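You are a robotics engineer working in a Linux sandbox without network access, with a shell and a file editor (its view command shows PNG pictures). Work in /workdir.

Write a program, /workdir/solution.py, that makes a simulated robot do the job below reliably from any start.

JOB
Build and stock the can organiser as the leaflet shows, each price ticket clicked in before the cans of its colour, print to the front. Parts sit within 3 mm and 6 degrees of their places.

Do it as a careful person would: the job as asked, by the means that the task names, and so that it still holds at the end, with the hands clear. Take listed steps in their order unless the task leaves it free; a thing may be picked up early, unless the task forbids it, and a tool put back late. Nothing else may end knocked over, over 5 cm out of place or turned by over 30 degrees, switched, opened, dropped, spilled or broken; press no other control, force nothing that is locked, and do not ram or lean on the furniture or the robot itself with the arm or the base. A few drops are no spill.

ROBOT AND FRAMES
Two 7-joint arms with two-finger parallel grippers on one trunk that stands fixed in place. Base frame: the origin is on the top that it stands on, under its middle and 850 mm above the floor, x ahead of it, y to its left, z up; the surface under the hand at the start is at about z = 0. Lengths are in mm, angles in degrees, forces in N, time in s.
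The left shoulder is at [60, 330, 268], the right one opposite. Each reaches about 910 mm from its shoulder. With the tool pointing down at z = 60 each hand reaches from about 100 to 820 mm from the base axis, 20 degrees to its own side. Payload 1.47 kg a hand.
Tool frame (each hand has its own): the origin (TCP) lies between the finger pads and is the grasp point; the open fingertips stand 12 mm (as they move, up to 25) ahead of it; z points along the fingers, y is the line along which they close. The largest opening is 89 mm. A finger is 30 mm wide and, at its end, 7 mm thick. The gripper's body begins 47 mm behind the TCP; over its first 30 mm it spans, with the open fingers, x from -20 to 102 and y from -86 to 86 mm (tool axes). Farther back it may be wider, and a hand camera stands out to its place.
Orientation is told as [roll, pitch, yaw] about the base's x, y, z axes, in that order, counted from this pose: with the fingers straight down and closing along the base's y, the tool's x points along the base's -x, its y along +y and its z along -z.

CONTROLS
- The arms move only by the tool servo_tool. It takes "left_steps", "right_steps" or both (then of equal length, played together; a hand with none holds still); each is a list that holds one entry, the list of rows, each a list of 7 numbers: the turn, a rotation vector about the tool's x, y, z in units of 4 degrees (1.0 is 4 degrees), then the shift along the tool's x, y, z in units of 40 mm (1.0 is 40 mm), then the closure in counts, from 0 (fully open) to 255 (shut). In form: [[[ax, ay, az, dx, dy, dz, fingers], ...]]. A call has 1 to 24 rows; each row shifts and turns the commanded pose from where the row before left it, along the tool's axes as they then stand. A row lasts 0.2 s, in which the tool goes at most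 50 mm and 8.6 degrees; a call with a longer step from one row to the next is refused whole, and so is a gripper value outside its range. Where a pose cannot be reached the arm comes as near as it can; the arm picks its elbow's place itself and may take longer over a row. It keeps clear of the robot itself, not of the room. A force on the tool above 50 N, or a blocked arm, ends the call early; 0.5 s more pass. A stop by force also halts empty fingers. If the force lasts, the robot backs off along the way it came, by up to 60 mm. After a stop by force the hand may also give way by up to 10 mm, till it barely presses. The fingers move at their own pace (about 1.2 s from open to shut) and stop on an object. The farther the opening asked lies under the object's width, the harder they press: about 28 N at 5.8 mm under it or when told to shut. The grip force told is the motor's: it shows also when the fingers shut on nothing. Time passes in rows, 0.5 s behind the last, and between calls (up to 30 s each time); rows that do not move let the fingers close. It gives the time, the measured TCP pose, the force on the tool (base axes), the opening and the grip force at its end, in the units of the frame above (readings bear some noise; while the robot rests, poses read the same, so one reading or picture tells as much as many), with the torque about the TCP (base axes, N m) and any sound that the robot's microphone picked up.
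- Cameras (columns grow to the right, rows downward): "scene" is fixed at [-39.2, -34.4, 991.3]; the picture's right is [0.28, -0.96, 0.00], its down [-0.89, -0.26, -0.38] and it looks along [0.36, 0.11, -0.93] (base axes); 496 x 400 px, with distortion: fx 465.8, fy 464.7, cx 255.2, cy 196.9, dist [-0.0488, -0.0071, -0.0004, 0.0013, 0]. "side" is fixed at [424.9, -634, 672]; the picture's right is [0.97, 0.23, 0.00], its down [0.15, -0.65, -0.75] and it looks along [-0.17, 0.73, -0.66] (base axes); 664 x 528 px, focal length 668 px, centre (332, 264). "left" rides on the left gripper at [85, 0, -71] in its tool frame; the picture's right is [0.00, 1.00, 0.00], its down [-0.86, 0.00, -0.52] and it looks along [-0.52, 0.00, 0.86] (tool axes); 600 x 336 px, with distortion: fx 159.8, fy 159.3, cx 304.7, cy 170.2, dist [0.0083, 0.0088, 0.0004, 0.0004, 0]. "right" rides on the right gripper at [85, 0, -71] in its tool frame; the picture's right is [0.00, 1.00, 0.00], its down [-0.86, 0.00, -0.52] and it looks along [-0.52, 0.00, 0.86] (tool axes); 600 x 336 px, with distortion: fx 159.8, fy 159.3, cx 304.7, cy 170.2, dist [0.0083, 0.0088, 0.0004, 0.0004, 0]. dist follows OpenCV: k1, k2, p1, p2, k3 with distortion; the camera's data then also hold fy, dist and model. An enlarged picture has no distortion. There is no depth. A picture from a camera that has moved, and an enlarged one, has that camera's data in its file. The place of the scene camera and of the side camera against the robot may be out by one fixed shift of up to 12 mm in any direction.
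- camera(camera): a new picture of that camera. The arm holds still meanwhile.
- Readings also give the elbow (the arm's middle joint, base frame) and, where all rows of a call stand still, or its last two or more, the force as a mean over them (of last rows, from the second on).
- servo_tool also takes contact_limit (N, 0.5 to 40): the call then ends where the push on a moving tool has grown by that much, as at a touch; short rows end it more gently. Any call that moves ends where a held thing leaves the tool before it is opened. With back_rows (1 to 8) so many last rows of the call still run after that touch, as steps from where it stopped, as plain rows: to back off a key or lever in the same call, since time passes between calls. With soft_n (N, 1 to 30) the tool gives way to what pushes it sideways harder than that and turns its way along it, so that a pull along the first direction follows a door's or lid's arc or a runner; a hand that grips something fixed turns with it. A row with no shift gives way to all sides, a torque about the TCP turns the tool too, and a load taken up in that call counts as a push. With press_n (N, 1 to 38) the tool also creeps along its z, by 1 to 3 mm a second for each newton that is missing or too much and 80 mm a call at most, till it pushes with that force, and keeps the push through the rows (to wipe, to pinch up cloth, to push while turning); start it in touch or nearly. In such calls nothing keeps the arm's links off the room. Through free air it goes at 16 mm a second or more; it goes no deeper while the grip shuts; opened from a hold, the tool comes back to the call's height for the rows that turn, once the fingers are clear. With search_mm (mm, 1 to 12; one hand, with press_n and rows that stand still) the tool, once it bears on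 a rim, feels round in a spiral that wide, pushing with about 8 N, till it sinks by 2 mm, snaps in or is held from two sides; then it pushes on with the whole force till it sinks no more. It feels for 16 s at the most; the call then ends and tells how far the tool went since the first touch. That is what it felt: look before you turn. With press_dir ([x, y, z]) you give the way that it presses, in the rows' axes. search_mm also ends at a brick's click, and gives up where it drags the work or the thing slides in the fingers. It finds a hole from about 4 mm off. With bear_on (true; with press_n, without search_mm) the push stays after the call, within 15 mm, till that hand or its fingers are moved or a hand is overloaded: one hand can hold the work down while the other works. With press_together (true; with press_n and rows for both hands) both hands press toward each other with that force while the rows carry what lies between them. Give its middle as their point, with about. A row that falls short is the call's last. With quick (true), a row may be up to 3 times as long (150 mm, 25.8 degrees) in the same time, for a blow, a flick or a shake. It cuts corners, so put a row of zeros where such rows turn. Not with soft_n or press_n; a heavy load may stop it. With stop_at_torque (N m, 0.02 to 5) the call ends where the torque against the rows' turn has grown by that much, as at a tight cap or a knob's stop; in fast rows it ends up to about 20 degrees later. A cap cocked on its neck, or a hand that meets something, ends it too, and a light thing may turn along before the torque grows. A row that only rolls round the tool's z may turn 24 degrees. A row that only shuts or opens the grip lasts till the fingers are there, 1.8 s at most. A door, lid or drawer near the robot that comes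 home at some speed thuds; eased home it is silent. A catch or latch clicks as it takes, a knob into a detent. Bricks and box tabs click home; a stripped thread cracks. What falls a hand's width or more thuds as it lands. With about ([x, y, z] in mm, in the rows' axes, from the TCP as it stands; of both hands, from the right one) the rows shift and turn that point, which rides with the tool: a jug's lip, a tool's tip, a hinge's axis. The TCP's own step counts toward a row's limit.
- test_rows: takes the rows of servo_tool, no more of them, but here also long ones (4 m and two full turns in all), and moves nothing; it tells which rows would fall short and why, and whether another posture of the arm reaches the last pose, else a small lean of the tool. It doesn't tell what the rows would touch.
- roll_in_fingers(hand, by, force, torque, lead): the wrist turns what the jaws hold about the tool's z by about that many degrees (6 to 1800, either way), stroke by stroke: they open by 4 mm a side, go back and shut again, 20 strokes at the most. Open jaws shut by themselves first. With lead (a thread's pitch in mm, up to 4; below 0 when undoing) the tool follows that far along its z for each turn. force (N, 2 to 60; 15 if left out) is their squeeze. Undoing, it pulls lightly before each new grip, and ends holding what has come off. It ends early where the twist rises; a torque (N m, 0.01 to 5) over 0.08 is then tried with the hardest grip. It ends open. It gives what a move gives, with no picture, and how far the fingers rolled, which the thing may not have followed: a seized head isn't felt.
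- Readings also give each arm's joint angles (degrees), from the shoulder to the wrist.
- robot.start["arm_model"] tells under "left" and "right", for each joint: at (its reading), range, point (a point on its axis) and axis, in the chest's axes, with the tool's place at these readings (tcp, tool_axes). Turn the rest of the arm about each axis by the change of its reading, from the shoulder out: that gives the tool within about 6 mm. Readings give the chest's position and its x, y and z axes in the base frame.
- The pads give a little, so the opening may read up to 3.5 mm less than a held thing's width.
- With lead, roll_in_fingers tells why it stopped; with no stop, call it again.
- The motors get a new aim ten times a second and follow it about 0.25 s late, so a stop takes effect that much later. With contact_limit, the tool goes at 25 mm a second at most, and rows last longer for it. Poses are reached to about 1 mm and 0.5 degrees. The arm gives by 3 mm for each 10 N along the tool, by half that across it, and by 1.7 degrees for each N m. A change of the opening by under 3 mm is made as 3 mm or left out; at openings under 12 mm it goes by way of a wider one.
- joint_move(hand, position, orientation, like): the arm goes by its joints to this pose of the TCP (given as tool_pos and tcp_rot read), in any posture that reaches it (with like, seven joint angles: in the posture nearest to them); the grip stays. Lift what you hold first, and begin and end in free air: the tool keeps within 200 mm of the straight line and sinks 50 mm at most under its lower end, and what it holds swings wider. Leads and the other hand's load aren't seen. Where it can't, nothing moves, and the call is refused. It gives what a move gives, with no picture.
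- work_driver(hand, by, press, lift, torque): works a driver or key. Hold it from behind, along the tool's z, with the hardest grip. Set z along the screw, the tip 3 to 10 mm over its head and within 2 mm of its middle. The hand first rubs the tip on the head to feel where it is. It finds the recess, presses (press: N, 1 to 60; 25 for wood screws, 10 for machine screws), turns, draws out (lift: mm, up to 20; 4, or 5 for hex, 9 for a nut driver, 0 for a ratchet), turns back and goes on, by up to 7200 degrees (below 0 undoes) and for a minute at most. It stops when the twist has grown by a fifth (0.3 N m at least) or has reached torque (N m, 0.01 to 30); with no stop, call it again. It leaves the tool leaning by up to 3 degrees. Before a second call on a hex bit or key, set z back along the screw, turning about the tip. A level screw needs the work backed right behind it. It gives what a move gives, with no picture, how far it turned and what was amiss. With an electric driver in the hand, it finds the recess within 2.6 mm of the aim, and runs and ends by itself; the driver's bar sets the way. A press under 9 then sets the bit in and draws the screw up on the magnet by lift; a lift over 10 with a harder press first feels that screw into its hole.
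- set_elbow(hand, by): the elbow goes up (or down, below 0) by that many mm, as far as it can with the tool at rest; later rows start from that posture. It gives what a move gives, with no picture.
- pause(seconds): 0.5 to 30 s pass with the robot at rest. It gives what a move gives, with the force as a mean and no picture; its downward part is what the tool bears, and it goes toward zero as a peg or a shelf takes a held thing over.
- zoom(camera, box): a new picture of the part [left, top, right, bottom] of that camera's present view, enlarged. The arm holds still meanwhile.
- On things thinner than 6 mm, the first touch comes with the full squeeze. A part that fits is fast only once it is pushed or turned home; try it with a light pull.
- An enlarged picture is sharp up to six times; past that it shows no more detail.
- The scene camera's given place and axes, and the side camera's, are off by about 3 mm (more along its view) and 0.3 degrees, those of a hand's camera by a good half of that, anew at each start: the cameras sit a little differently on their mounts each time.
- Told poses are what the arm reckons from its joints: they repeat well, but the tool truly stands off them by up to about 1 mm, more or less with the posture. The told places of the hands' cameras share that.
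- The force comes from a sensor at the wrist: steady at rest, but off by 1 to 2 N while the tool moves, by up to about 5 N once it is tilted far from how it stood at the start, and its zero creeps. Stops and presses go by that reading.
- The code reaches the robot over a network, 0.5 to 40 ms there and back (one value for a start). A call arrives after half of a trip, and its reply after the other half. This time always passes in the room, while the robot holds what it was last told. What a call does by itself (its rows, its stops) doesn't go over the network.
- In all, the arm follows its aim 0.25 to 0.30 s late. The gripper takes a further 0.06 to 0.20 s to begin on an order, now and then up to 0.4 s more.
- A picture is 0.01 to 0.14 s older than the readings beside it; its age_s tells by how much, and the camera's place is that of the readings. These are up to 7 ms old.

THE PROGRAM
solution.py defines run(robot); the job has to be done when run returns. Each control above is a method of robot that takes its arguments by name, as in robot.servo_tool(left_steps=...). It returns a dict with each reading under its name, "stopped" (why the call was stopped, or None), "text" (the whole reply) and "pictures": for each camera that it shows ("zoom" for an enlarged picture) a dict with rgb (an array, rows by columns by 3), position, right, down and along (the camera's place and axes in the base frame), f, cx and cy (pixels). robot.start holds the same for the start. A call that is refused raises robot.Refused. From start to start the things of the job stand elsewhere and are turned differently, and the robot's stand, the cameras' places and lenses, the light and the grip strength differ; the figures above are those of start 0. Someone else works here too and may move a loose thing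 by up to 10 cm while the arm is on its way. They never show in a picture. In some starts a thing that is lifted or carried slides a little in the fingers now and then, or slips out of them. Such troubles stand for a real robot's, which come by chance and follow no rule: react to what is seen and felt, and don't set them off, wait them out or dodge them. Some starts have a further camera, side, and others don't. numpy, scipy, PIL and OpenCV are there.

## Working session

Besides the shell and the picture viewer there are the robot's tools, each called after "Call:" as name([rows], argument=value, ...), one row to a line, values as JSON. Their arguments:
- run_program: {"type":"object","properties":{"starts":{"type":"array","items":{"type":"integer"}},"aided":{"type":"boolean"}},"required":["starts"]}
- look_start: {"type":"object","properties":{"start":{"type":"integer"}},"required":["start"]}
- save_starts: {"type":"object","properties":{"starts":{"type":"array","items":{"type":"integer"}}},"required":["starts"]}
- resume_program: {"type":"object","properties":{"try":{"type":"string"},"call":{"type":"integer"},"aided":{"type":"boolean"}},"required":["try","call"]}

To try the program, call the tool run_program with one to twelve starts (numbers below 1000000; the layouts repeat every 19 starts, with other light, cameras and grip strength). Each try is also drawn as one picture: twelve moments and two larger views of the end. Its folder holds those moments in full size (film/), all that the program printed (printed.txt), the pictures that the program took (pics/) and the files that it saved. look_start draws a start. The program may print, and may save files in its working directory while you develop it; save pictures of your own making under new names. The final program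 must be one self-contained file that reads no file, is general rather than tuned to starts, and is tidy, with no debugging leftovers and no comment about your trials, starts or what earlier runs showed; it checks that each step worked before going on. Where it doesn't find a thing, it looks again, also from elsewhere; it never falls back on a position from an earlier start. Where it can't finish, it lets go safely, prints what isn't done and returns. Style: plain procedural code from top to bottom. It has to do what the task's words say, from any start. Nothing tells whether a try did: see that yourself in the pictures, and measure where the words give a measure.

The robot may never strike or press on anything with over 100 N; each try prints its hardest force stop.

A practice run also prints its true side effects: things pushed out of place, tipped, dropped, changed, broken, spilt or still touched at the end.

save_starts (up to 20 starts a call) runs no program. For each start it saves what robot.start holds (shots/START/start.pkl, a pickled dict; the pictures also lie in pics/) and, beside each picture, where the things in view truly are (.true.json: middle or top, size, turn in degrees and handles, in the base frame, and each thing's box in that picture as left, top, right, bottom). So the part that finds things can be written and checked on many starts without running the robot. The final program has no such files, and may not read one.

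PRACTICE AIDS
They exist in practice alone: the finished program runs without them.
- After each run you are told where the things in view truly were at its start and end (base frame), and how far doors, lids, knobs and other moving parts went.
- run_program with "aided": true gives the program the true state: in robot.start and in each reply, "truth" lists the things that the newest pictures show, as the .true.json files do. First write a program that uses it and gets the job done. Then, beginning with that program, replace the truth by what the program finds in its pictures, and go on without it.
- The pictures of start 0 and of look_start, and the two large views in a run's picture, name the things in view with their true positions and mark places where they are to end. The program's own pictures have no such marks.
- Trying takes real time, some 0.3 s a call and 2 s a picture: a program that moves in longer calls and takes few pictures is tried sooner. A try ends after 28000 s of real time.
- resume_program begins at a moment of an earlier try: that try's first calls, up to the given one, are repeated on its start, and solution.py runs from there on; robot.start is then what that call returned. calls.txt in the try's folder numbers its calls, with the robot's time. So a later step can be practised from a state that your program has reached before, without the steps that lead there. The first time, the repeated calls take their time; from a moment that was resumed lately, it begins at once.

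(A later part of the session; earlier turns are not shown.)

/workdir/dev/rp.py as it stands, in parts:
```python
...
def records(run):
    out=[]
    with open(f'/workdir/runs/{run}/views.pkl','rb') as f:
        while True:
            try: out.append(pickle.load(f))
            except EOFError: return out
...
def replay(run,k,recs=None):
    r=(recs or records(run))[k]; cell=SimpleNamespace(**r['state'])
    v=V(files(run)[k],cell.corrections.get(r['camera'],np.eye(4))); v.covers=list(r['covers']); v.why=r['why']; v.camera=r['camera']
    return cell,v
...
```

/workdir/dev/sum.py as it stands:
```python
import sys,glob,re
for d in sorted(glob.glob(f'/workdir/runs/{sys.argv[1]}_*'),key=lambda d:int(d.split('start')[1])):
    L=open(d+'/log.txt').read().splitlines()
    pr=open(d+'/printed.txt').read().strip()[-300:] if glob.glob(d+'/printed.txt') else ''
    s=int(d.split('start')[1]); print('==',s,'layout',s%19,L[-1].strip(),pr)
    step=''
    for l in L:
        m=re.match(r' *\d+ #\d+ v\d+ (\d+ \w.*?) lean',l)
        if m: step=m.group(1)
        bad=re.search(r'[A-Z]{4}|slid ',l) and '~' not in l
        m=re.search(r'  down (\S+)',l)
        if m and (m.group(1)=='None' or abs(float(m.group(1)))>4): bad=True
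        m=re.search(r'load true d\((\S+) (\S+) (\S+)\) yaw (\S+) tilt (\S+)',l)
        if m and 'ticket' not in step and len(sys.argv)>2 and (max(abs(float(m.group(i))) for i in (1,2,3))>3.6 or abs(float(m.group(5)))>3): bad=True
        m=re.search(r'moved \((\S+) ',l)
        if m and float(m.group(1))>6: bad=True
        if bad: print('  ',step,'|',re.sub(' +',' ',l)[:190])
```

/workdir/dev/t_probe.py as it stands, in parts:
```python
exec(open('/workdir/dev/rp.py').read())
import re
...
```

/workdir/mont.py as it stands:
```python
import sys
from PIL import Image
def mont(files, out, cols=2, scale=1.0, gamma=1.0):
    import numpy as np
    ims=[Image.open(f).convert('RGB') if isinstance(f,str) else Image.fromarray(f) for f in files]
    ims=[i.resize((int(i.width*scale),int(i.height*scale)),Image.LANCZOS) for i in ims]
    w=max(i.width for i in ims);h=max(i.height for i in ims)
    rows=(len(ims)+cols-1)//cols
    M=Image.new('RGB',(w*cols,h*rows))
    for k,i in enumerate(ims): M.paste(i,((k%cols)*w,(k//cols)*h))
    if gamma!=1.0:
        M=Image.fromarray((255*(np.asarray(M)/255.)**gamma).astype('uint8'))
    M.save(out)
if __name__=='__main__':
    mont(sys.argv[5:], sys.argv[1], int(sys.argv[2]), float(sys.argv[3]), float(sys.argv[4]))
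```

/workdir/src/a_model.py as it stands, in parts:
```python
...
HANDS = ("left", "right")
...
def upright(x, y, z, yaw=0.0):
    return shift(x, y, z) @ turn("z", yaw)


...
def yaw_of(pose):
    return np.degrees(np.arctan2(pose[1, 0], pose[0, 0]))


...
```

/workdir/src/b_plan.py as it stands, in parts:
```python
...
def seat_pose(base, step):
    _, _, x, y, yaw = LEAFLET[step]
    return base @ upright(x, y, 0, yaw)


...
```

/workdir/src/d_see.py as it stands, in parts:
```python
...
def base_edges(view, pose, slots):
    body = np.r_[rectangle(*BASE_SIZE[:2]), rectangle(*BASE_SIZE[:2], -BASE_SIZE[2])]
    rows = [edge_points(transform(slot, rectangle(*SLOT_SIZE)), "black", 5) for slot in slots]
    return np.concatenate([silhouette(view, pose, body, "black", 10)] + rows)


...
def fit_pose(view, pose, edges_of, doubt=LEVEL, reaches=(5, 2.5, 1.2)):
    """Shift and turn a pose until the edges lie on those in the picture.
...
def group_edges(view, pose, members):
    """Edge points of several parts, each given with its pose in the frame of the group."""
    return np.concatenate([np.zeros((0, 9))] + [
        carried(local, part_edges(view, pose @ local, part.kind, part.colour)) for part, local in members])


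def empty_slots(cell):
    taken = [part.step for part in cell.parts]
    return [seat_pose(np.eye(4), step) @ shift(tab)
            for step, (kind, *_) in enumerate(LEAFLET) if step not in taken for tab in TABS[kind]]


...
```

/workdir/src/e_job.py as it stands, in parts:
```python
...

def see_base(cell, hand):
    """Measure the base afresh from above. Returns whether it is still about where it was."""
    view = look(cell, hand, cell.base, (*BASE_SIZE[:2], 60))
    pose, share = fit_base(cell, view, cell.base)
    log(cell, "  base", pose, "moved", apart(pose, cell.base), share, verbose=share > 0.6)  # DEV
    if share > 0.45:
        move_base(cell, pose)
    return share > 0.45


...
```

Call:
run_program(starts=[38,39,40,41,42,47,50,51], aided=true)

```text
start 38: the program ran to its end; ended at 690 s after 535 calls; force stops 0; side effects: none; picture: runs/020_start38/film.png
truly, at the start (base frame, mm): organiser base middle [287.0, 57.0, 9.0], turned -89.0 degrees; lane divider middle [355.0, 391.0, 39.0], turned 0.0 degrees; lane divider middle [355.0, 335.0, 39.0], turned 0.0 degrees; lane divider middle [355.0, 279.0, 39.0], turned 0.0 degrees; lane divider middle [355.0, 223.0, 39.0], turned 0.0 degrees; low stop middle [205.0, 379.0, 31.0], turned -90.0 degrees; low stop middle [205.0, 307.0, 31.0], turned -90.0 degrees; low stop middle [205.0, 235.0, 31.0], turned -90.0 degrees; tall stop middle [250.0, 379.0, 49.0], turned -90.0 degrees; tall stop middle [250.0, 307.0, 49.0], turned -90.0 degrees; tall stop middle [250.0, 235.0, 49.0], turned -90.0 degrees; stout can middle [285.0, -274.0, 72.0], turned 4.0 degrees; stout can middle [375.0, -124.0, 72.0], turned -21.0 degrees; pale ale can middle [276.0, -130.0, 72.0], turned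 29.0 degrees; pale ale can middle [380.0, -196.0, 72.0], turned 4.0 degrees; pilsner can middle [280.0, -202.0, 72.0], turned 54.0 degrees
truly, at the end (base frame, mm): organiser base middle [286.0, 57.0, 9.0], turned -89.0 degrees; lane divider middle [296.0, -41.0, 41.0], turned -180.0 degrees; lane divider middle [295.0, 25.0, 41.0], turned 0.0 degrees; lane divider middle [294.0, 91.0, 41.0], turned 1.0 degrees; lane divider middle [294.0, 156.0, 41.0], turned 0.0 degrees; low stop middle [233.0, -9.0, 33.0], turned 91.0 degrees; low stop middle [232.0, 57.0, 33.0], turned -89.0 degrees; low stop middle [232.0, 123.0, 33.0], turned -90.0 degrees; tall stop middle [349.0, 58.0, 51.0], turned -89.0 degrees; tall stop middle [349.0, -8.0, 51.0], turned -89.0 degrees; tall stop middle [348.0, 124.0, 51.0], turned -90.0 degrees; stout can middle [319.0, 125.0, 74.0], turned 0.0 degrees; stout can middle [265.0, 124.0, 74.0], turned 3.0 degrees; pale ale can middle [266.0, 58.0, 74.0], turned 2.0 degrees; pale ale can middle [320.0, 59.0, 74.0], turned 0.0 degrees; pilsner can middle [264.0, -11.0, 74.0], turned -1.0 degrees
Not done: not all cans and tickets were found

start 39: the program ran to its end; ended at 156 s after 136 calls; force stops 0; side effects: none; picture: runs/020_start39/film.png
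truly, at the start (base frame, mm): organiser base middle [266.0, 48.0, 9.0], turned -94.0 degrees; lane divider middle [347.0, 390.0, 39.0], turned -3.0 degrees; lane divider middle [344.0, 334.0, 39.0], turned -3.0 degrees; lane divider middle [341.0, 278.0, 39.0], turned -3.0 degrees; lane divider middle [338.0, 222.0, 39.0], turned -3.0 degrees; low stop middle [197.0, 386.0, 31.0], turned -93.0 degrees; low stop middle [193.0, 314.0, 31.0], turned -93.0 degrees; low stop middle [189.0, 242.0, 31.0], turned -93.0 degrees; tall stop middle [242.0, 384.0, 49.0], turned -93.0 degrees; tall stop middle [238.0, 312.0, 49.0], turned -93.0 degrees; tall stop middle [234.0, 240.0, 49.0], turned -93.0 degrees; stout can middle [274.0, -273.0, 72.0], turned 0.0 degrees; stout can middle [382.0, -121.0, 72.0], turned -96.0 degrees; pale ale can middle [273.0, -129.0, 72.0], turned 25.0 degrees; pale ale can middle [373.0, -201.0, 72.0], turned 0.0 degrees; pilsner can middle [273.0, -201.0, 72.0], turned 50.0 degrees
truly, at the end (base frame, mm): organiser base middle [266.0, 48.0, 9.0], turned -94.0 degrees; lane divider middle [347.0, 390.0, 39.0], turned -3.0 degrees; lane divider middle [344.0, 334.0, 39.0], turned -3.0 degrees; lane divider middle [341.0, 278.0, 39.0], turned -3.0 degrees; lane divider middle [338.0, 222.0, 39.0], turned -3.0 degrees; low stop middle [197.0, 386.0, 31.0], turned -93.0 degrees; low stop middle [193.0, 314.0, 31.0], turned -93.0 degrees; low stop middle [189.0, 242.0, 31.0], turned -93.0 degrees; tall stop middle [328.0, 43.0, 51.0], turned -94.0 degrees; tall stop middle [324.0, -22.0, 51.0], turned -94.0 degrees; tall stop middle [333.0, 110.0, 51.0], turned -94.0 degrees; stout can middle [274.0, -273.0, 72.0], turned 0.0 degrees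; stout can middle [382.0, -121.0, 72.0], turned -96.0 degrees; pale ale can middle [273.0, -129.0, 72.0], turned 25.0 degrees; pale ale can middle [373.0, -201.0, 72.0], turned 0.0 degrees; pilsner can middle [273.0, -201.0, 72.0], turned 50.0 degrees
Not done: a plate is lost

start 40: the program ran to its end; ended at 395 s after 288 calls; force stops 0; side effects: none; picture: runs/020_start40/film.png
truly, at the start (base frame, mm): organiser base middle [252.0, 72.0, 9.0], turned 175.0 degrees; lane divider middle [354.0, 394.0, 39.0], turned 3.0 degrees; lane divider middle [357.0, 338.0, 39.0], turned 3.0 degrees; lane divider middle [360.0, 282.0, 39.0], turned 3.0 degrees; lane divider middle [363.0, 226.0, 39.0], turned 3.0 degrees; low stop middle [205.0, 375.0, 31.0], turned -87.0 degrees; low stop middle [209.0, 303.0, 31.0], turned -87.0 degrees; low stop middle [212.0, 231.0, 31.0], turned -87.0 degrees; tall stop middle [250.0, 377.0, 49.0], turned -87.0 degrees; tall stop middle [253.0, 305.0, 49.0], turned -87.0 degrees; tall stop middle [257.0, 233.0, 49.0], turned -87.0 degrees; stout can middle [280.0, -279.0, 72.0], turned 0.0 degrees; stout can middle [380.0, -135.0, 72.0], turned -25.0 degrees; pale ale can middle [280.0, -135.0, 72.0], turned 25.0 degrees; pale ale can middle [380.0, -207.0, 72.0], turned 0.0 degrees; pilsner can middle [280.0, -207.0, 72.0], turned 50.0 degrees
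truly, at the end (base frame, mm): organiser base middle [250.0, 63.0, 9.0], turned 174.0 degrees; lane divider middle [151.0, 65.0, 41.0], turned -96.0 degrees; lane divider middle [216.0, 58.0, 41.0], turned -96.0 degrees; lane divider middle [282.0, 52.0, 41.0], turned 84.0 degrees; lane divider middle [362.0, 227.0, 39.0], turned 3.0 degrees; low stop middle [190.0, 124.0, 33.0], turned -6.0 degrees; low stop middle [256.0, 117.0, 33.0], turned 174.0 degrees; low stop middle [321.0, 110.0, 33.0], turned 175.0 degrees; tall stop middle [244.0, 1.0, 51.0], turned -6.0 degrees; tall stop middle [178.0, 8.0, 51.0], turned -6.0 degrees; tall stop middle [309.0, -6.0, 51.0], turned 174.0 degrees; stout can middle [280.0, -279.0, 72.0], turned 0.0 degrees; stout can middle [380.0, -135.0, 72.0], turned -25.0 degrees; pale ale can middle [280.0, -135.0, 72.0], turned 25.0 degrees; pale ale can middle [380.0, -207.0, 72.0], turned 0.0 degrees; pilsner can middle [280.0, -207.0, 72.0], turned 50.0 degrees
Not done: a plate is lost

start 41: the program ran to its end; ended at 132 s after 114 calls; force stops 0; side effects: none; picture: runs/020_start41/film.png
truly, at the start (base frame, mm): organiser base middle [284.0, 253.0, 9.0], turned -88.0 degrees; lane divider middle [335.0, 597.0, 39.0], turned 4.0 degrees; lane divider middle [339.0, 541.0, 39.0], turned 4.0 degrees; lane divider middle [343.0, 485.0, 39.0], turned 4.0 degrees; lane divider middle [347.0, 429.0, 39.0], turned 4.0 degrees; low stop middle [187.0, 574.0, 31.0], turned -86.0 degrees; low stop middle [192.0, 502.0, 31.0], turned -86.0 degrees; low stop middle [197.0, 430.0, 31.0], turned -86.0 degrees; tall stop middle [231.0, 577.0, 49.0], turned -86.0 degrees; tall stop middle [237.0, 505.0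, 49.0], turned -86.0 degrees; tall stop middle [242.0, 434.0, 49.0], turned -86.0 degrees; stout can middle [280.0, -79.0, 72.0], turned 0.0 degrees; stout can middle [380.0, 65.0, 72.0], turned -25.0 degrees; pale ale can middle [280.0, 65.0, 72.0], turned 25.0 degrees; pale ale can middle [380.0, -7.0, 72.0], turned 0.0 degrees; pilsner can middle [280.0, -7.0, 72.0], turned 50.0 degrees
truly, at the end (base frame, mm): organiser base middle [284.0, 253.0, 9.0], turned -88.0 degrees; lane divider middle [335.0, 597.0, 39.0], turned 4.0 degrees; lane divider middle [339.0, 541.0, 39.0], turned 4.0 degrees; lane divider middle [343.0, 485.0, 39.0], turned 4.0 degrees; lane divider middle [347.0, 429.0, 39.0], turned 4.0 degrees; low stop middle [186.0, 574.0, 31.0], turned -86.0 degrees; low stop middle [192.0, 502.0, 31.0], turned -86.0 degrees; low stop middle [197.0, 430.0, 31.0], turned -86.0 degrees; tall stop middle [346.0, 255.0, 51.0], turned -88.0 degrees; tall stop middle [349.0, 189.0, 51.0], turned -88.0 degrees; tall stop middle [242.0, 433.0, 49.0], turned -86.0 degrees; stout can middle [280.0, -79.0, 72.0], turned 0.0 degrees; stout can middle [380.0, 65.0, 72.0], turned -25.0 degrees; pale ale can middle [280.0, 65.0, 72.0], turned 25.0 degrees; pale ale can middle [380.0, -7.0, 72.0], turned 0.0 degrees; pilsner can middle [280.0, -7.0, 72.0], turned 50.0 degrees
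Not done: a plate is lost

start 42: the program ran to its end; ended at 603 s after 463 calls; force stops 0; side effects: none; picture: runs/020_start42/film.png
truly, at the start (base frame, mm): organiser base middle [259.0, 265.0, 9.0], turned -88.0 degrees; lane divider middle [355.0, 591.0, 39.0], turned 0.0 degrees; lane divider middle [355.0, 535.0, 39.0], turned 0.0 degrees; lane divider middle [355.0, 479.0, 39.0], turned 0.0 degrees; lane divider middle [355.0, 423.0, 39.0], turned 0.0 degrees; low stop middle [205.0, 579.0, 31.0], turned -90.0 degrees; low stop middle [205.0, 507.0, 31.0], turned -90.0 degrees; low stop middle [205.0, 435.0, 31.0], turned -90.0 degrees; tall stop middle [250.0, 579.0, 49.0], turned -90.0 degrees; tall stop middle [250.0, 507.0, 49.0], turned -90.0 degrees; tall stop middle [250.0, 435.0, 49.0], turned -90.0 degrees; stout can middle [280.0, -79.0, 72.0], turned 0.0 degrees; stout can middle [364.0, 76.0, 72.0], turned -8.0 degrees; pale ale can middle [280.0, 65.0, 72.0], turned 25.0 degrees; pale ale can middle [380.0, -7.0, 72.0], turned 0.0 degrees; pilsner can middle [280.0, -7.0, 72.0], turned 50.0 degrees
truly, at the end (base frame, mm): organiser base middle [324.0, 265.0, 9.0], turned -88.0 degrees; lane divider middle [335.0, 167.0, 41.0], turned -178.0 degrees; lane divider middle [333.0, 232.0, 41.0], turned -178.0 degrees; lane divider middle [331.0, 298.0, 41.0], turned 2.0 degrees; lane divider middle [329.0, 364.0, 41.0], turned 2.0 degrees; low stop middle [272.0, 198.0, 33.0], turned 92.0 degrees; low stop middle [270.0, 264.0, 33.0], turned -88.0 degrees; low stop middle [268.0, 330.0, 33.0], turned -88.0 degrees; tall stop middle [389.0, 267.0, 51.0], turned -88.0 degrees; tall stop middle [388.0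, 200.0, 51.0], turned -88.0 degrees; tall stop middle [384.0, 333.0, 51.0], turned -88.0 degrees; stout can middle [353.0, 330.0, 74.0], turned 1.0 degrees; stout can middle [298.0, 331.0, 74.0], turned 2.0 degrees; pale ale can middle [299.0, 264.0, 74.0], turned 0.0 degrees; pale ale can middle [357.0, 265.0, 74.0], turned 3.0 degrees; pilsner can middle [301.0, 200.0, 74.0], turned 0.0 degrees

start 47: the program ran to its end; ended at 657 s after 480 calls; force stops 0; side effects: none; picture: runs/020_start47/film.png
truly, at the start (base frame, mm): organiser base middle [266.0, 151.0, 9.0], turned -93.0 degrees; lane divider middle [351.0, 487.0, 39.0], turned -5.0 degrees; lane divider middle [346.0, 431.0, 39.0], turned -5.0 degrees; lane divider middle [341.0, 375.0, 39.0], turned -5.0 degrees; lane divider middle [335.0, 319.0, 39.0], turned -5.0 degrees; low stop middle [201.0, 489.0, 31.0], turned -95.0 degrees; low stop middle [194.0, 417.0, 31.0], turned -95.0 degrees; low stop middle [187.0, 346.0, 31.0], turned -95.0 degrees; tall stop middle [246.0, 485.0, 49.0], turned -95.0 degrees; tall stop middle [239.0, 413.0, 49.0], turned -95.0 degrees; tall stop middle [232.0, 341.0, 49.0], turned -95.0 degrees; stout can middle [280.0, -179.0, 72.0], turned 0.0 degrees; stout can middle [370.0, -26.0, 72.0], turned -90.0 degrees; pale ale can middle [280.0, -35.0, 72.0], turned 25.0 degrees; pale ale can middle [380.0, -107.0, 72.0], turned 0.0 degrees; pilsner can middle [280.0, -107.0, 72.0], turned 50.0 degrees
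truly, at the end (base frame, mm): organiser base middle [266.0, 151.0, 9.0], turned -93.0 degrees; lane divider middle [270.0, 52.0, 41.0], turned 177.0 degrees; lane divider middle [273.0, 118.0, 41.0], turned 177.0 degrees; lane divider middle [276.0, 184.0, 41.0], turned 177.0 degrees; lane divider middle [280.0, 250.0, 41.0], turned -2.0 degrees; low stop middle [209.0, 88.0, 33.0], turned -93.0 degrees; low stop middle [213.0, 154.0, 33.0], turned 87.0 degrees; low stop middle [215.0, 220.0, 33.0], turned 87.0 degrees; tall stop middle [329.0, 148.0, 51.0], turned -93.0 degrees; tall stop middle [325.0, 83.0, 51.0], turned -93.0 degrees; tall stop middle [331.0, 215.0, 51.0], turned -93.0 degrees; stout can middle [300.0, 214.0, 74.0], turned -4.0 degrees; stout can middle [244.0, 218.0, 74.0], turned -3.0 degrees; pale ale can middle [242.0, 152.0, 74.0], turned -1.0 degrees; pale ale can middle [298.0, 149.0, 74.0], turned -1.0 degrees; pilsner can middle [240.0, 87.0, 74.0], turned -4.0 degrees

start 50: the program ran to its end; ended at 228 s after 189 calls; force stops 0; side effects: none; picture: runs/020_start50/film.png
truly, at the start (base frame, mm): organiser base middle [322.0, 221.0, 9.0], turned 3.0 degrees; lane divider middle [349.0, 548.0, 39.0], turned 0.0 degrees; lane divider middle [349.0, 492.0, 39.0], turned 0.0 degrees; lane divider middle [349.0, 436.0, 39.0], turned 0.0 degrees; lane divider middle [349.0, 380.0, 39.0], turned 0.0 degrees; low stop middle [199.0, 536.0, 31.0], turned -90.0 degrees; low stop middle [199.0, 464.0, 31.0], turned -90.0 degrees; low stop middle [199.0, 392.0, 31.0], turned -90.0 degrees; tall stop middle [244.0, 536.0, 49.0], turned -90.0 degrees; tall stop middle [244.0, 464.0, 49.0], turned -90.0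 degrees; tall stop middle [244.0, 392.0, 49.0], turned -90.0 degrees; stout can middle [280.0, -129.0, 72.0], turned 0.0 degrees; stout can middle [373.0, 30.0, 72.0], turned -72.0 degrees; pale ale can middle [280.0, 15.0, 72.0], turned 25.0 degrees; pale ale can middle [380.0, -57.0, 72.0], turned 0.0 degrees; pilsner can middle [280.0, -57.0, 72.0], turned 50.0 degrees
truly, at the end (base frame, mm): organiser base middle [303.0, 225.0, 9.0], turned 11.0 degrees; lane divider middle [349.0, 548.0, 39.0], turned 0.0 degrees; lane divider middle [349.0, 492.0, 39.0], turned 0.0 degrees; lane divider middle [349.0, 436.0, 39.0], turned 0.0 degrees; lane divider middle [349.0, 380.0, 39.0], turned 0.0 degrees; low stop middle [379.0, 185.0, 33.0], turned -169.0 degrees; low stop middle [199.0, 464.0, 31.0], turned -89.0 degrees; low stop middle [199.0, 392.0, 31.0], turned -90.0 degrees; tall stop middle [292.0, 286.0, 51.0], turned -169.0 degrees; tall stop middle [356.0, 298.0, 51.0], turned -169.0 degrees; tall stop middle [227.0, 273.0, 51.0], turned -169.0 degrees; stout can middle [280.0, -129.0, 72.0], turned 0.0 degrees; stout can middle [373.0, 30.0, 72.0], turned -72.0 degrees; pale ale can middle [280.0, 15.0, 72.0], turned 25.0 degrees; pale ale can middle [380.0, -57.0, 72.0], turned 0.0 degrees; pilsner can middle [280.0, -57.0, 72.0], turned 50.0 degrees
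Not done: a plate is lost

start 51: the program ran to its end; ended at 733 s after 538 calls; force stops 0; side effects: none; picture: runs/020_start51/film.png
truly, at the start (base frame, mm): organiser base middle [254.0, 233.0, 9.0], turned 8.0 degrees; lane divider middle [355.0, 591.0, 39.0], turned 0.0 degrees; lane divider middle [355.0, 535.0, 39.0], turned 0.0 degrees; lane divider middle [355.0, 479.0, 39.0], turned 0.0 degrees; lane divider middle [355.0, 423.0, 39.0], turned 0.0 degrees; low stop middle [205.0, 579.0, 31.0], turned -90.0 degrees; low stop middle [205.0, 507.0, 31.0], turned -90.0 degrees; low stop middle [205.0, 435.0, 31.0], turned -90.0 degrees; tall stop middle [250.0, 579.0, 49.0], turned -90.0 degrees; tall stop middle [250.0, 507.0, 49.0], turned -90.0 degrees; tall stop middle [250.0, 435.0, 49.0], turned -90.0 degrees; stout can middle [280.0, -79.0, 72.0], turned 0.0 degrees; stout can middle [380.0, 65.0, 72.0], turned -25.0 degrees; pale ale can middle [280.0, 65.0, 72.0], turned 25.0 degrees; pale ale can middle [380.0, -7.0, 72.0], turned 0.0 degrees; pilsner can middle [280.0, -7.0, 72.0], turned 50.0 degrees
truly, at the end (base frame, mm): organiser base middle [253.0, 233.0, 9.0], turned 7.0 degrees; lane divider middle [350.0, 253.0, 41.0], turned -83.0 degrees; lane divider middle [285.0, 245.0, 41.0], turned -83.0 degrees; lane divider middle [219.0, 236.0, 41.0], turned -83.0 degrees; lane divider middle [154.0, 228.0, 41.0], turned 97.0 degrees; low stop middle [326.0, 187.0, 33.0], turned -173.0 degrees; low stop middle [260.0, 179.0, 33.0], turned -173.0 degrees; low stop middle [195.0, 171.0, 33.0], turned -173.0 degrees; tall stop middle [245.0, 294.0, 51.0], turned 7.0 degrees; tall stop middle [311.0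, 303.0, 51.0], turned -173.0 degrees; tall stop middle [180.0, 286.0, 51.0], turned -173.0 degrees; stout can middle [180.0, 257.0, 74.0], turned -83.0 degrees; stout can middle [189.0, 200.0, 74.0], turned -86.0 degrees; pale ale can middle [257.0, 207.0, 74.0], turned 98.0 degrees; pale ale can middle [250.0, 265.0, 74.0], turned 96.0 degrees; pilsner can middle [323.0, 217.0, 74.0], turned 98.0 degrees
```

```bash
cd /workdir && python3 dev/sum.py 020 v | cut -c1-210 | head -120
```

```text
== 38 layout 0 690 #535 v124 end 1317.9 Not done: not all cans and tickets were found
   1 tall stop red right |  120 #104 v29 load true d(0.60 0.50 4.7) yaw 0 tilt 0
   2 tall stop red right |  145 #124 v33 load true d(0.30 0.20 4.3) yaw 0 tilt 0
   4 low stop green right |  201 #168 v41 down 4.4 0 (0.10 -0.40 0.50) ()
   5 low stop green right |  235 #186 v45 load true d(0.80 0.70 3.7) yaw 0 tilt 0
   16 ticket blue left |  558 #419 v89 down 12.2 0 (0.20 0.00 0.70) ()
   18 ticket black left |  633 #468 v97 STOP servo_tool stopped in row 6 (left hand): the held thing left the tool; the commanded pose is now the measured one
   18 ticket black left |  635 #473 v100 LOST ticket black (snap)
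== 39 layout 1 156 #136 v34 end 307.7 Not done: a plate is lost
   3 low stop green left |  154 #131 v31 STOP servo_tool stopped in row 5 (left hand): the held thing left the tool; the commanded pose is now the measured one
   3 low stop green left |  156 #136 v34 LOST low stop green ()
== 40 layout 2 395 #288 v62 end 833.2 Not done: a plate is lost
   4 low stop green right |  201 #170 v41 load true d(0.60 -0.30 -5.3) yaw 0 tilt 0
   4 low stop green right |  204 #172 v41 down 7.2 0 (-0.10 -0.50 1.1) ()
   4 low stop green right |  225 #176 v41 down 16.8 6 (0.10 0.20 0.50) ()
   5 low stop green right |  260 #196 v45 down 4.6 0 (0.00 -0.60 1.6) ()
   5 low stop green right |  280 #200 v45 down 14.6 6 (0.10 -0.60 0.80) ()
   5 low stop green right |  294 #205 v46 CHECK FAILED
   6 divider white left |  322 #225 v48 ~ base <250.4 63.6 18.0|-96.1> moved (7.1 1.8) 0.84
   9 divider white left |  393 #283 v59 STOP servo_tool stopped in row 5 (left hand): the held thing left the tool; the commanded pose is now the measured one
   9 divider white left |  395 #288 v62 LOST divider white ()
== 41 layout 3 132 #114 v31 end 266.4 Not done: a plate is lost
   2 tall stop red left |  130 #109 v28 STOP servo_tool stopped in row 5 (left hand): the held thing left the tool; the commanded pose is now the measured one
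   2 tall stop red left |  132 #114 v31 LOST tall stop red ()
== 42 layout 4 603 #463 v94 end 1300.5 
   0 tall stop red left |  106 #84 v21 slid (67.5 -0.40 -1.7) (-12.3 -0.80 4.1)
   18 ticket black left |  600 #461 v94 CHECK FAILED
== 47 layout 9 657 #477 v95 end 1400.1 
   5 low stop green left |  244 #182 v40 REFUSED left (68.2 -15.4 -5.2 150.5 -21.5 86.5 160.5) it found no way there; nothing moved
   5 low stop green left |  244 #182 v40 REFUSED left (54.9 -15.5 7.9 150.7 -19.4 85.3 157.7) it found no way there; nothing moved
   5 low stop green left |  244 #182 v40 REFUSED left (84.7 -16.4 -21.4 150.1 -24.2 88.2 163.9) it found no way there; nothing moved
   7 divider white left |  307 #232 v50 down 8.6 0 (0.00 -0.40 0.20) ()
== 50 layout 12 228 #189 v44 end 425.9 Not done: a plate is lost
   0 tall stop red left |  78 #70 v20 down 10.5 0 (-0.60 -0.50 0.40) ()
   0 tall stop red left |  106 #83 v22 slid (-23.6 0.60 2.4) (6.4 -2.8 0.10)
   0 tall stop red left |  126 #98 v25 slid (-10.5 -0.40 3.9) (10.3 0.60 1.6)
   0 tall stop red left |  141 #111 v27 slid (-5.7 -0.70 3.2) (7.9 0.00 1.1)
   4 low stop green left |  226 #184 v41 STOP servo_tool stopped in row 5 (left hand): the held thing left the tool; the commanded pose is now the measured one
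   4 low stop green left |  228 #189 v44 LOST low stop green ()
== 51 layout 13 732 #538 v114 end 1505.3 
   1 tall stop red left |  98 #86 v25 load true d(1.1 -0.50 4.8) yaw 0 tilt 0
   2 tall stop red left |  121 #105 v29 load true d(3.7 0.40 5.0) yaw 0 tilt 0
   3 low stop green left |  147 #126 v33 load true d(0.50 -0.00 4.5) yaw 0 tilt 0
   4 low stop green left |  170 #147 v37 load true d(-0.60 -0.50 3.8) yaw 0 tilt 0
   6 divider white left |  225 #190 v45 load true d(0.10 -0.40 4.5) yaw 0 tilt 0
   7 divider white left |  252 #211 v49 load true d(0.50 -0.10 5.3) yaw 0 tilt 0
   8 divider white left |  277 #232 v53 load true d(0.70 -1.5 5.2) yaw 0 tilt 0
   9 divider white left |  303 #254 v57 load true d(0.50 -2.0 5.0) yaw 0 tilt 0
   10 can orange left |  327 #269 v59 STOP servo_tool stopped in row 5 (left hand): the held thing left the tool; the commanded pose is now the measured one
   10 can orange left |  329 #274 v62 LOST can orange ()
   11 can blue right |  406 #325 v72 OFF ITS PLACE
   11 can blue left |  439 #346 v75 down 10.0 (0.30 -0.30 -1.5) ()
   14 can blue left |  530 #406 v87 down 4.5 (0.10 -0.50 -1.1) ()
   14 can blue left |  534 #410 v88 OFF ITS PLACE
   14 can blue left |  549 #423 v91 load true d(0.50 -1.6 4.5) yaw 0 tilt 0
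   15 can black right |  582 #440 v93 STOP servo_tool stopped in row 5 (right hand): the held thing left the tool; the commanded pose is now the measured one
   15 can black right |  584 #445 v96 LOST can black ()
   17 ticket orange left |  679 #509 v109 down 5.6 0 (1.8 -2.1 -2.6) (snap)
   18 ticket black left |  720 #530 v113 down 15.2 0 (0.40 -0.50 1.5) ()
```

```bash
cd /workdir && r(){ awk "/^#$2 /,/^#$(($2+1)) /" runs/020_start$1/replies.txt | grep -E "^(t:|$3_(tool_pos|finger|contact)|stopped|heard|sound)" | tr '\n' ' ' | cut -c1-260; echo; }; r 39 130 left; r 39 131 left; r 41 108 left; r 41 109 left;  r 51 268 left; r 51 269 left; r 38 467 left; r 38 468 left; echo; sed -n '/18 ticket black/,$p' runs/020_start38/log.txt | cut -c1-150 | head -30; echo; sed -n '/ 4 low stop/,/ 6 divider/p' runs/020_start40/log.txt | cut -c1-170
```

```text
t: 152.2 left_tool_pos: [192.9, 307.4, 49.0] left_contact_force: [-0.2, 0.1, 0.2] left_finger_gap: 4.1 left_finger_force: 25.9 

t: 153.7 left_tool_pos: [192.5, 306.9, 149.7] left_contact_force: [-0.4, 0.0, 0.1] left_finger_gap: 0.0 left_finger_force: 20.0 stopped in row 5 (left hand): the held thing left the tool; the commanded pose is now the measured one 

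t: 128.8 left_tool_pos: [242.2, 432.5, 85.1] left_contact_force: [-0.4, 0.1, 0.1] left_finger_gap: 3.9 left_finger_force: 25.9 

t: 130.2 left_tool_pos: [241.9, 432.6, 186.2] left_contact_force: [-0.3, 0.1, -0.3] left_finger_gap: 0.0 left_finger_force: 22.5 stopped in row 5 (left hand): the held thing left the tool; the commanded pose is now the measured one 

t: 325.2 left_tool_pos: [381.4, -7.8, 123.4] left_contact_force: [0.1, -0.5, 1.3] left_finger_gap: 52.8 left_finger_force: 27.8 

t: 326.9 left_tool_pos: [381.3, -7.7, 214.3] left_contact_force: [0.1, 0.2, 0.7] left_finger_gap: 2.4 left_finger_force: 1.5 stopped in row 5 (left hand): the held thing left the tool; the commanded pose is now the measured one 

t: 630.6 left_tool_pos: [196.8, -207.5, 58.1] left_contact_force: [-0.1, 0.2, 0.1] left_finger_gap: 47.9 left_finger_force: 27.1 

t: 632.6 left_tool_pos: [197.1, -207.6, 195.7] left_contact_force: [0.2, -0.3, 0.0] left_finger_gap: 5.3 left_finger_force: 0.8 stopped in row 6 (left hand): the held thing left the tool; the commanded pose is now the measured one 


 617 #459 v96 18 ticket black left lean 0 cost 12.9 None
 625 #464 v97   seen <200.9 -207.5 16.0|-86.4> 0.90 (1.2 0.09) 
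 625 #464 v97 ~  print True (1.5 0.37)
 626 #465 v97 ~   off (-0.05 0.18 0.60)
 631 #467 v97 ~  grip 47.9 (-0.10 0.20 0.10)
 633 #468 v97 STOP servo_tool stopped in row 6 (left hand): the held thing left the tool; the commanded pose is now the measured one
 635 #473 v100 LOST ticket black (snap)
 646 #482 v102   confirm ticket black <335.2 -302.1 16.0|-176.0> 0.00 black (-0.01 0.78)
 648 #484 v103   confirm ticket black <303.2 -98.1 16.0|-176.0> 0.00 black (0.00 0.70)
 648 #486 v104   confirm ticket black <329.2 -96.1 16.0|-176.0> 0.00 black (-0.00 0.75)
 655 #492 v106   confirm ticket black <173.2 -218.0 16.0|-90.3> 0.40 black (-0.00 1.1)
 656 #494 v107   confirm ticket black <173.1 -257.3 16.0|-89.8> 0.35 black (-0.01 1.0)
 657 #496 v108   confirm ticket black <173.2 -294.3 16.0|-89.6> 0.35 black (-0.00 1.1)
 661 #501 v110   confirm ticket black <148.3 -298.3 16.0|-90.1> 0.27 black (-0.01 0.60)
 662 #503 v111   confirm ticket black <335.2 -294.1 16.0|-176.0> 0.00 black (-0.01 0.74)
 663 #505 v112   confirm ticket black <164.3 -249.3 16.0|-90.0> 0.38 black (-0.01 1.1)
 673 #513 v114   confirm ticket black <198.9 -207.5 16.0|-90.4> 0.48 black (0.00 0.28)
 674 #515 v115   confirm ticket black <335.2 -302.1 16.0|-176.0> 0.00 black (-0.01 0.78)
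 675 #517 v116   confirm ticket black <323.2 -96.1 16.0|-176.0> 0.00 black (-0.00 0.71)
 682 #522 v118   confirm ticket black <238.6 -74.1 16.0|-179.8> 0.33 black (-0.01 0.32)
 683 #524 v119   confirm ticket black <174.0 -271.9 16.0|-90.0> 0.54 black (-0.00 1.3)
 684 #526 v120   confirm ticket black <153.9 -304.5 16.0|-74.6> 0.17 black (-0.01 0.74)
 688 #531 v122   confirm ticket black <227.9 -77.5 16.0|-179.4> 0.31 black (-0.02 0.29)
 689 #533 v123   confirm ticket black <165.5 -229.4 16.0|-90.2> 0.46 black (-0.00 1.1)
 690 #535 v124   confirm ticket black <165.5 -104.4 16.0|-89.8> 0.33 black (-0.00 1.4)
 690 #535 v124 end 1317.9

 183 #156 v38 4 low stop green right lean 0 cost 11.8 None
 189 #161 v39   seen <208.8 302.6 14.8|-87.1> 1.0 (0.12 0.12) true d(0.20 0.40 1.2) yaw 0 tilt 0
 191 #162 v39 ~   off (-0.10 -0.04 -0.17)
 195 #164 v39 ~  grip 4.1 (0.10 -0.20 0.50)
 200 #168 v40 ~  base <252.5 72.5 16.1|-94.6> moved (0.84 0.01) 0.78
 201 #170 v41   load true d(0.60 -0.30 -5.3) yaw 0 tilt 0
 202 #171 v41 ~   off (0.49 0.04 0.36)
 204 #172 v41   down 7.2 0 (-0.10 -0.50 1.1) ()
 222 #173 v41    pressed {'press_n': 12, 'search_mm': 4} (256.8 123.0 58.9) (2.7 8.2 3.0) ()
 224 #175 v41 ~   off (-1.9 -6.6 -5.4)
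 225 #176 v41   down 16.8 6 (0.10 0.20 0.50) ()
 236 #177 v41 ~STOP servo_tool stopped in row 2 (right hand): it sank and bears again, or is held from two sides; the commanded pose is now t
 236 #177 v41    pressed {'press_n': 12, 'search_mm': 4} (256.3 124.7 59.3) (0.20 0.00 0.90) ()
 236 #177 v41 ~  seated (-0.51 -1.7 7.2) ()
 236 #177 v41 ~  let go (0.20 0.00 0.90)
 240 #181 v42   check <0.5 2.8 0.0|-0.0> -0.26 1.0 true d(-0.80 -2.4 1.9) yaw 0 tilt 0
 240 #181 v42 5 low stop green right lean 0 cost 3.6 None
 244 #185 v43   seen <212.7 231.1 14.9|-87.1> 1.0 (0.09 0.07) true d(-0.70 -0.10 1.1) yaw 0 tilt 0
 246 #186 v43 ~   off (-0.07 0.55 0.91)
 250 #188 v43 ~  grip 4.1 (-0.10 -0.10 0.20)
 255 #192 v44 ~  base <251.8 70.3 16.1|-94.3> moved (2.4 0.27) 0.82
 256 #194 v45   load true d(-0.00 -0.60 -3.1) yaw 0 tilt 0
 258 #195 v45 ~   off (0.01 0.09 0.14)
 260 #196 v45   down 4.6 0 (0.00 -0.60 1.6) ()
 277 #197 v45    pressed {'press_n': 12, 'search_mm': 4} (321.9 115.9 56.7) (2.5 13.1 5.4) ()
 279 #199 v45 ~   off (-1.4 -9.6 -8.2)
 280 #200 v45   down 14.6 6 (0.10 -0.60 0.80) ()
 290 #201 v45 ~STOP servo_tool stopped in row 2 (right hand): it sank and bears again, or is held from two sides; the commanded pose is now t
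 290 #201 v45    pressed {'press_n': 12, 'search_mm': 4} (321.5 110.9 56.5) (0.10 -0.20 1.2) ()
 290 #201 v45 ~  seated (-0.19 -8.2 4.4) ()
 290 #201 v45 ~  let go (0.10 -0.20 1.2)
 294 #205 v46   check False False 0.36 true d(-0.70 -9.1 1.9) yaw 0 tilt 0
 294 #205 v46 CHECK FAILED
 294 #205 v46 6 divider white left lean 0 cost 10.2 None
```

```bash
cd /workdir && f(){ sed -n "/$2/,/$3/p" runs/020_start$1/log.txt | grep -vE "  off|let go|colour|  grip|print" | cut -c6-140 | sed 's/  */ /g' | head -$4; echo; }; f 47 " 7 divider" " 8 divider" 9; f 50 " 0 tall" " 1 tall" 26; f 38 "16 ticket" "17 ticket" 12; f 51 "11 can" "12 can" 16;  f 51 "14 can" "15 can" 14; f 51 "18 ticket" "end" 12; f 42 "18 ticket" end 9
```

```text
#215 v47 7 divider white left lean 0 cost 4.7 None
#220 v48 seen <346.4 430.0 15.1|-5.6> 1.0 (0.11 0.05) true d(-0.40 0.00 1.4) yaw 0 tilt 0
#228 v49 ~ base <266.6 151.5 17.5|-2.7> moved (0.61 0.00) 0.87
#230 v50 load true d(0.60 -0.70 1.5) yaw 0 tilt 0
#232 v50 down 8.6 0 (0.00 -0.40 0.20) ()
#233 v50 ~STOP servo_tool stopped in row 2 (left hand): it sank and bears again, or is held from two sides; the commanded pose is now t
#233 v50 pressed {'press_n': 12, 'search_mm': 4} (271.6 118.4 66.8) (0.20 -0.30 0.20) ()
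#233 v50 ~ seated (-1.4 0.29 -1.7) ()
#237 v51 check <-0.4 -0.5 0.0|180.0> 0.22 1.0 true d(-0.00 -0.10 1.0) yaw 0 tilt 0

#53 v17 0 tall stop red left lean 0 cost 4.2 None
#58 v18 seen <244.7 535.9 14.2|-90.0> 1.0 (0.60 0.35) true d(-0.50 0.10 2.3) yaw 0 tilt 0
#66 v19 ~ base <323.8 221.1 15.7|93.4> moved (1.5 0.05) 0.98
#68 v20 load true d(0.70 0.10 1.7) yaw 0 tilt 0
#70 v20 down 10.5 0 (-0.60 -0.50 0.40) ()
#71 v20 ~STOP servo_tool stopped in row 2 (left hand): it sank and bears again, or is held from two sides; the commanded pose is now th
#71 v20 pressed {'press_n': 12, 'search_mm': 4} (317.7 281.9 87.2) (-0.10 -0.20 0.90) ()
#71 v20 ~ seated (-2.4 -1.1 0.52) ()
#75 v21 check <-0.7 0.2 0.0|179.8> 3.1 1.0 true d(-2.1 2.0 2.8) yaw 0 tilt 3
#75 v21 slide 0 inf
#75 v21 slide 25 inf
#75 v21 slide -25 18.0
#79 v22 seen <318.4 287.1 15.7|-172.1> 0.68 (4.4 4.7) true d(-0.50 -1.3 2.8) yaw -4 tilt 3
#83 v22 slid (-23.6 0.60 2.4) (6.4 -2.8 0.10)
#88 v23 base <303.0 224.5 17.1|97.9> moved (3.8 4.4) 0.28
#90 v24 base spotted <314.4 225.2 15.8|98.0> (0.88 0.54 0.53)
#94 v25 seen <305.5 287.2 15.8|-172.3> 1.0 (3.8 4.9) true d(-0.40 -0.60 2.7) yaw 0 tilt 1
#98 v25 slid (-10.5 -0.40 3.9) (10.3 0.60 1.6)
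#103 v26 ~ base <307.3 225.2 15.4|100.1> moved (3.1 2.1) 0.91
#107 v27 seen <296.9 286.3 15.4|-169.8> 1.0 (0.87 0.96) true d(-1.0 -0.80 3.1) yaw 0 tilt 1
#111 v27 slid (-5.7 -0.70 3.2) (7.9 0.00 1.1)
#116 v28 ~ base <304.5 225.0 15.9|101.1> moved (2.1 0.97) 0.97
#116 v28 1 tall stop red left lean 0 cost 3.9 None

#404 v86 16 ticket blue left lean 0 cost 4.3 None
#408 v87 seen <196.0 -135.7 16.0|-86.3> 1.0 (0.87 0.21) 
#415 v88 ~ base <287.9 57.4 15.7|0.6> moved (0.60 0.01) 0.84
#417 v89 load 
#419 v89 down 12.2 0 (0.20 0.00 0.70) ()
#420 v89 ~STOP servo_tool stopped in row 2 (left hand): it sank and bears again, or is held from two sides; the commanded pose is now t
#420 v89 pressed {'press_n': 12, 'search_mm': 4} (202.8 -9.7 59.6) (0.00 -0.20 1.0) (snap)
#420 v89 ~ seated (-1.8 -0.26 1.9) (snap)
#424 v90 check <-0.1 0.0 0.0|-0.1> -0.47 1.0 true d(24.4 0.40 7.3) yaw 0 tilt 0
#424 v90 17 ticket orange left lean -10 cost 11.3 <196.0 -135.7 16.0|-86.3>

#303 v68 11 can blue right lean 15 cost 10.2 None
#308 v69 seen <379.3 -78.4 16.0|25.0> 0.44 (1.3 0.00) 
#316 v70 ~ base <253.4 233.2 18.5|97.8> moved (0.50 0.10) 0.87
#318 v71 load 
#321 v71 down -0.99 (0.00 -0.30 -0.70) ()
#325 v72 check <0.9 -2.8 0.0|-0.8> 0.00 0.44 true d(-3.5 29.7 -23.0) yaw -89 tilt 0
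#325 v72 OFF ITS PLACE
#325 v72 11 can blue left lean 0 cost 4.8 None
#335 v73 seen <313.2 272.8 18.5|97.0> 0.47 (4.3 0.00) true d(-2.2 30.2 -23.0) yaw -89 tilt 0
#342 v74 ~ base <253.6 233.0 13.4|97.6> moved (5.2 0.18) 0.85
#344 v75 load 
#346 v75 down 10.0 (0.30 -0.30 -1.5) ()
#350 v76 check <0.2 -0.9 0.0|2.4> 0.00 0.47 true d(-3.8 30.1 -17.9) yaw -89 tilt 0
#350 v76 12 can black left lean -15 cost 11.4 None

#390 v84 14 can blue left lean 0 cost 11.8 None
#394 v85 seen <280.9 -4.2 16.0|51.0> 0.45 (2.0 1.0) true d(-0.90 -2.8 0.50) yaw -1 tilt 0
#402 v86 ~ base <253.8 233.2 14.0|97.6> moved (0.32 0.04) 0.65
#404 v87 load true d(1.4 -2.2 -0.50) yaw 0 tilt 0
#406 v87 down 4.5 (0.10 -0.50 -1.1) ()
#410 v88 check <-1.7 -1.4 0.0|-0.6> 0.00 0.43 true d(1.7 -2.5 4.5) yaw 0 tilt 0
#410 v88 OFF ITS PLACE
#410 v88 14 can blue left lean 0 cost 20.1 None
#414 v89 seen <322.9 216.7 14.0|97.0> 0.44 (1.0 0.00) true d(1.1 -0.70 4.5) yaw 0 tilt 0
#421 v90 ~ base <253.7 233.4 14.1|97.6> moved (0.25 0.02) 0.65
#423 v91 load true d(0.50 -1.6 4.5) yaw 0 tilt 0
#425 v91 down -0.09 (0.30 -0.60 -1.2) ()
#429 v92 check <-0.4 -1.1 0.0|0.4> 0.00 0.43 true d(1.7 -1.7 4.4) yaw 0 tilt 0
#429 v92 15 can black right lean 0 cost 20.0 None

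#515 v110 18 ticket black left lean -7 cost 10.9 None
#519 v111 seen <199.3 -6.4 16.0|-90.1> 0.81 (1.1 0.57) 
#526 v112 ~ base <252.6 233.9 12.8|97.1> moved (1.2 0.32) 0.88
#528 v113 load 
#530 v113 down 15.2 0 (0.40 -0.50 1.5) ()
#531 v113 ~STOP servo_tool stopped in row 2 (left hand): it sank and bears again, or is held from two sides; the commanded pose is now 
#531 v113 pressed {'press_n': 12, 'search_mm': 4} (198.2 138.7 59.8) (0.30 -1.0 1.7) (snap)
#531 v113 ~ seated (0.51 -2.4 5.1) (snap)
#536 v114 check <-0.2 0.1 0.0|0.4> -0.90 0.83 true d(-2.0 24.7 10.2) yaw 0 tilt 0
#538 v114 end 1505.3

#438 v90 18 ticket black left lean 7 cost 22.7 None
#443 v91 seen <199.9 -5.6 16.0|-90.1> 0.69 (1.5 0.98) 
#451 v92 ~ base <324.2 265.8 15.8|1.8> moved (0.68 0.04) 0.70
#453 v93 load 
#455 v93 down 3.9 0 (-0.10 0.20 1.9) ()
#456 v93 pressed {'press_n': 14} (239.2 328.4 60.3) (-6.2 0.00 15.1) (snap)
#456 v93 ~ seated (-0.16 -0.72 2.6) (snap)
#461 v94 check False False 0.44 true d(25.9 0.80 7.2) yaw 0 tilt 0
#461 v94 CHECK FAILED
```

```bash
cd /workdir && cat > dev/t_base.py <<'EOF'
exec(open('/workdir/dev/rp.py').read())
def things(cell):
    t=cell.readings.get('truth') or []
    return t['things'] if isinstance(t,dict) else t
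def fb(cell,view,pose,zd):
    members=[(part,seat_pose(np.eye(4),part.step)) for part in cell.parts if part.step is not None and part.kind!='can']
    def edges_of(trial): return np.r_[base_edges(view,trial,empty_slots(cell)),group_edges(view,trial,members)]
    pose,_=fit_pose(view,upright(*pose[:2,3],18,yaw_of(pose)),edges_of,reaches=(5,2.5))
    return fit_pose(view,pose,edges_of,(9,9,zd,0,0,9),(2.5,1.2))
for run in sys.argv[1:]:
    R=records(run); rows={'left':[],'right':[]}
    for k,r in enumerate(R):
        if r['why']!='see_base': continue
        cell,v=replay(run,k,R); tb=[t for t in things(cell) if 'base' in t['name']]
        if not tb: continue
        row=[k]
        for zd in (0,1.5):
            p,sh=fb(cell,v,cell.base,zd); row+=[*(p[:3,3]-tb[0]['centre']-(0,0,9)),sh]
        rows[r['camera']].append(row)
    for h in HANDS:
        a=np.array(rows[h])
        if len(a): print(run,h,len(a),'corr',cell.corrections[h][:3,3].round(1),'fixed rms',np.sqrt((a[:,1:3]**2).sum(1).mean()).round(2),'max',np.hypot(a[:,1],a[:,2]).max().round(1),'sh',a[:,4].min().round(2),'| free rms',np.sqrt((a[:,5:7]**2).sum(1).mean()).round(2),'max',np.hypot(a[:,5],a[:,6]).max().round(1),'z',a[:,7].mean().round(1),a[:,7].std().round(1),'sh',a[:,8].min().round(2))
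EOF
export OMP_NUM_THREADS=1; python3 dev/t_base.py 020_start38 020_start40 020_start42 017_start4 > /tmp/a.txt & python3 dev/t_base.py 020_start47 020_start51 017_start21 017_start37 > /tmp/b.txt; wait; cat /tmp/a.txt /tmp/b.txt
```

```text
020_start38 left 12 corr [-0.5 -2.  -0.6] fixed rms 1.21 max 1.8 sh 0.54 | free rms 1.12 max 1.8 z -2.0 0.2 sh 0.74
020_start38 right 6 corr [ 1.2 -1.5 -1.3] fixed rms 2.28 max 3.5 sh 0.34 | free rms 1.27 max 1.8 z -3.9 0.3 sh 0.77
020_start40 left 3 corr [ 0.8 -1.4 -0.9] fixed rms 0.76 max 1.0 sh 0.81 | free rms 0.71 max 0.9 z 0.3 0.2 sh 0.83
020_start40 right 6 corr [ 1.8 -1.2 -0.6] fixed rms 1.45 max 2.2 sh 0.48 | free rms 0.81 max 1.1 z -1.5 0.3 sh 0.78
020_start42 left 20 corr [-0.1 -0.   0.1] fixed rms 0.92 max 1.4 sh 0.45 | free rms 0.67 max 1.2 z -1.5 0.4 sh 0.56
017_start4 left 16 corr [-1.8 -0.7 -0.3] fixed rms 2.66 max 3.1 sh 0.62 | free rms 2.54 max 3.1 z -0.0 0.7 sh 0.59
017_start4 right 2 corr [ 1.  -1.3 -0.8] fixed rms 0.88 max 1.0 sh 0.64 | free rms 0.92 max 1.0 z -1.6 0.4 sh 0.82
020_start47 left 10 corr [ 0.2 -0.4  0.4] fixed rms 0.76 max 1.1 sh 0.66 | free rms 0.76 max 1.0 z -0.4 0.3 sh 0.72
020_start47 right 9 corr [ 1.7 -0.4 -0.4] fixed rms 0.84 max 1.4 sh 0.59 | free rms 0.83 max 1.5 z -0.3 0.5 sh 0.59
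020_start51 left 17 corr [-0.3  1.1  0.8] fixed rms 2.09 max 4.5 sh 0.21 | free rms 1.4 max 3.5 z -4.5 0.4 sh 0.65
020_start51 right 4 corr [0.9 3.1 2. ] fixed rms 0.61 max 0.9 sh 0.6 | free rms 0.56 max 0.7 z 0.7 0.2 sh 0.63
017_start21 left 5 corr [-0.1 -0.8 -0.4] fixed rms 0.36 max 0.6 sh 0.66 | free rms 0.38 max 0.6 z 0.9 0.5 sh 0.76
017_start21 right 12 corr [-0.8  2.2  1.5] fixed rms 0.53 max 1.0 sh 0.66 | free rms 0.53 max 1.0 z -0.1 0.3 sh 0.67
017_start37 left 8 corr [1.  0.5 0.5] fixed rms 0.67 max 0.9 sh 0.58 | free rms 0.65 max 1.0 z -1.2 0.3 sh 0.69
017_start37 right 11 corr [ 1.3 -0.3 -0.1] fixed rms 1.95 max 3.0 sh 0.37 | free rms 0.99 max 1.4 z -2.8 0.5 sh 0.74
```

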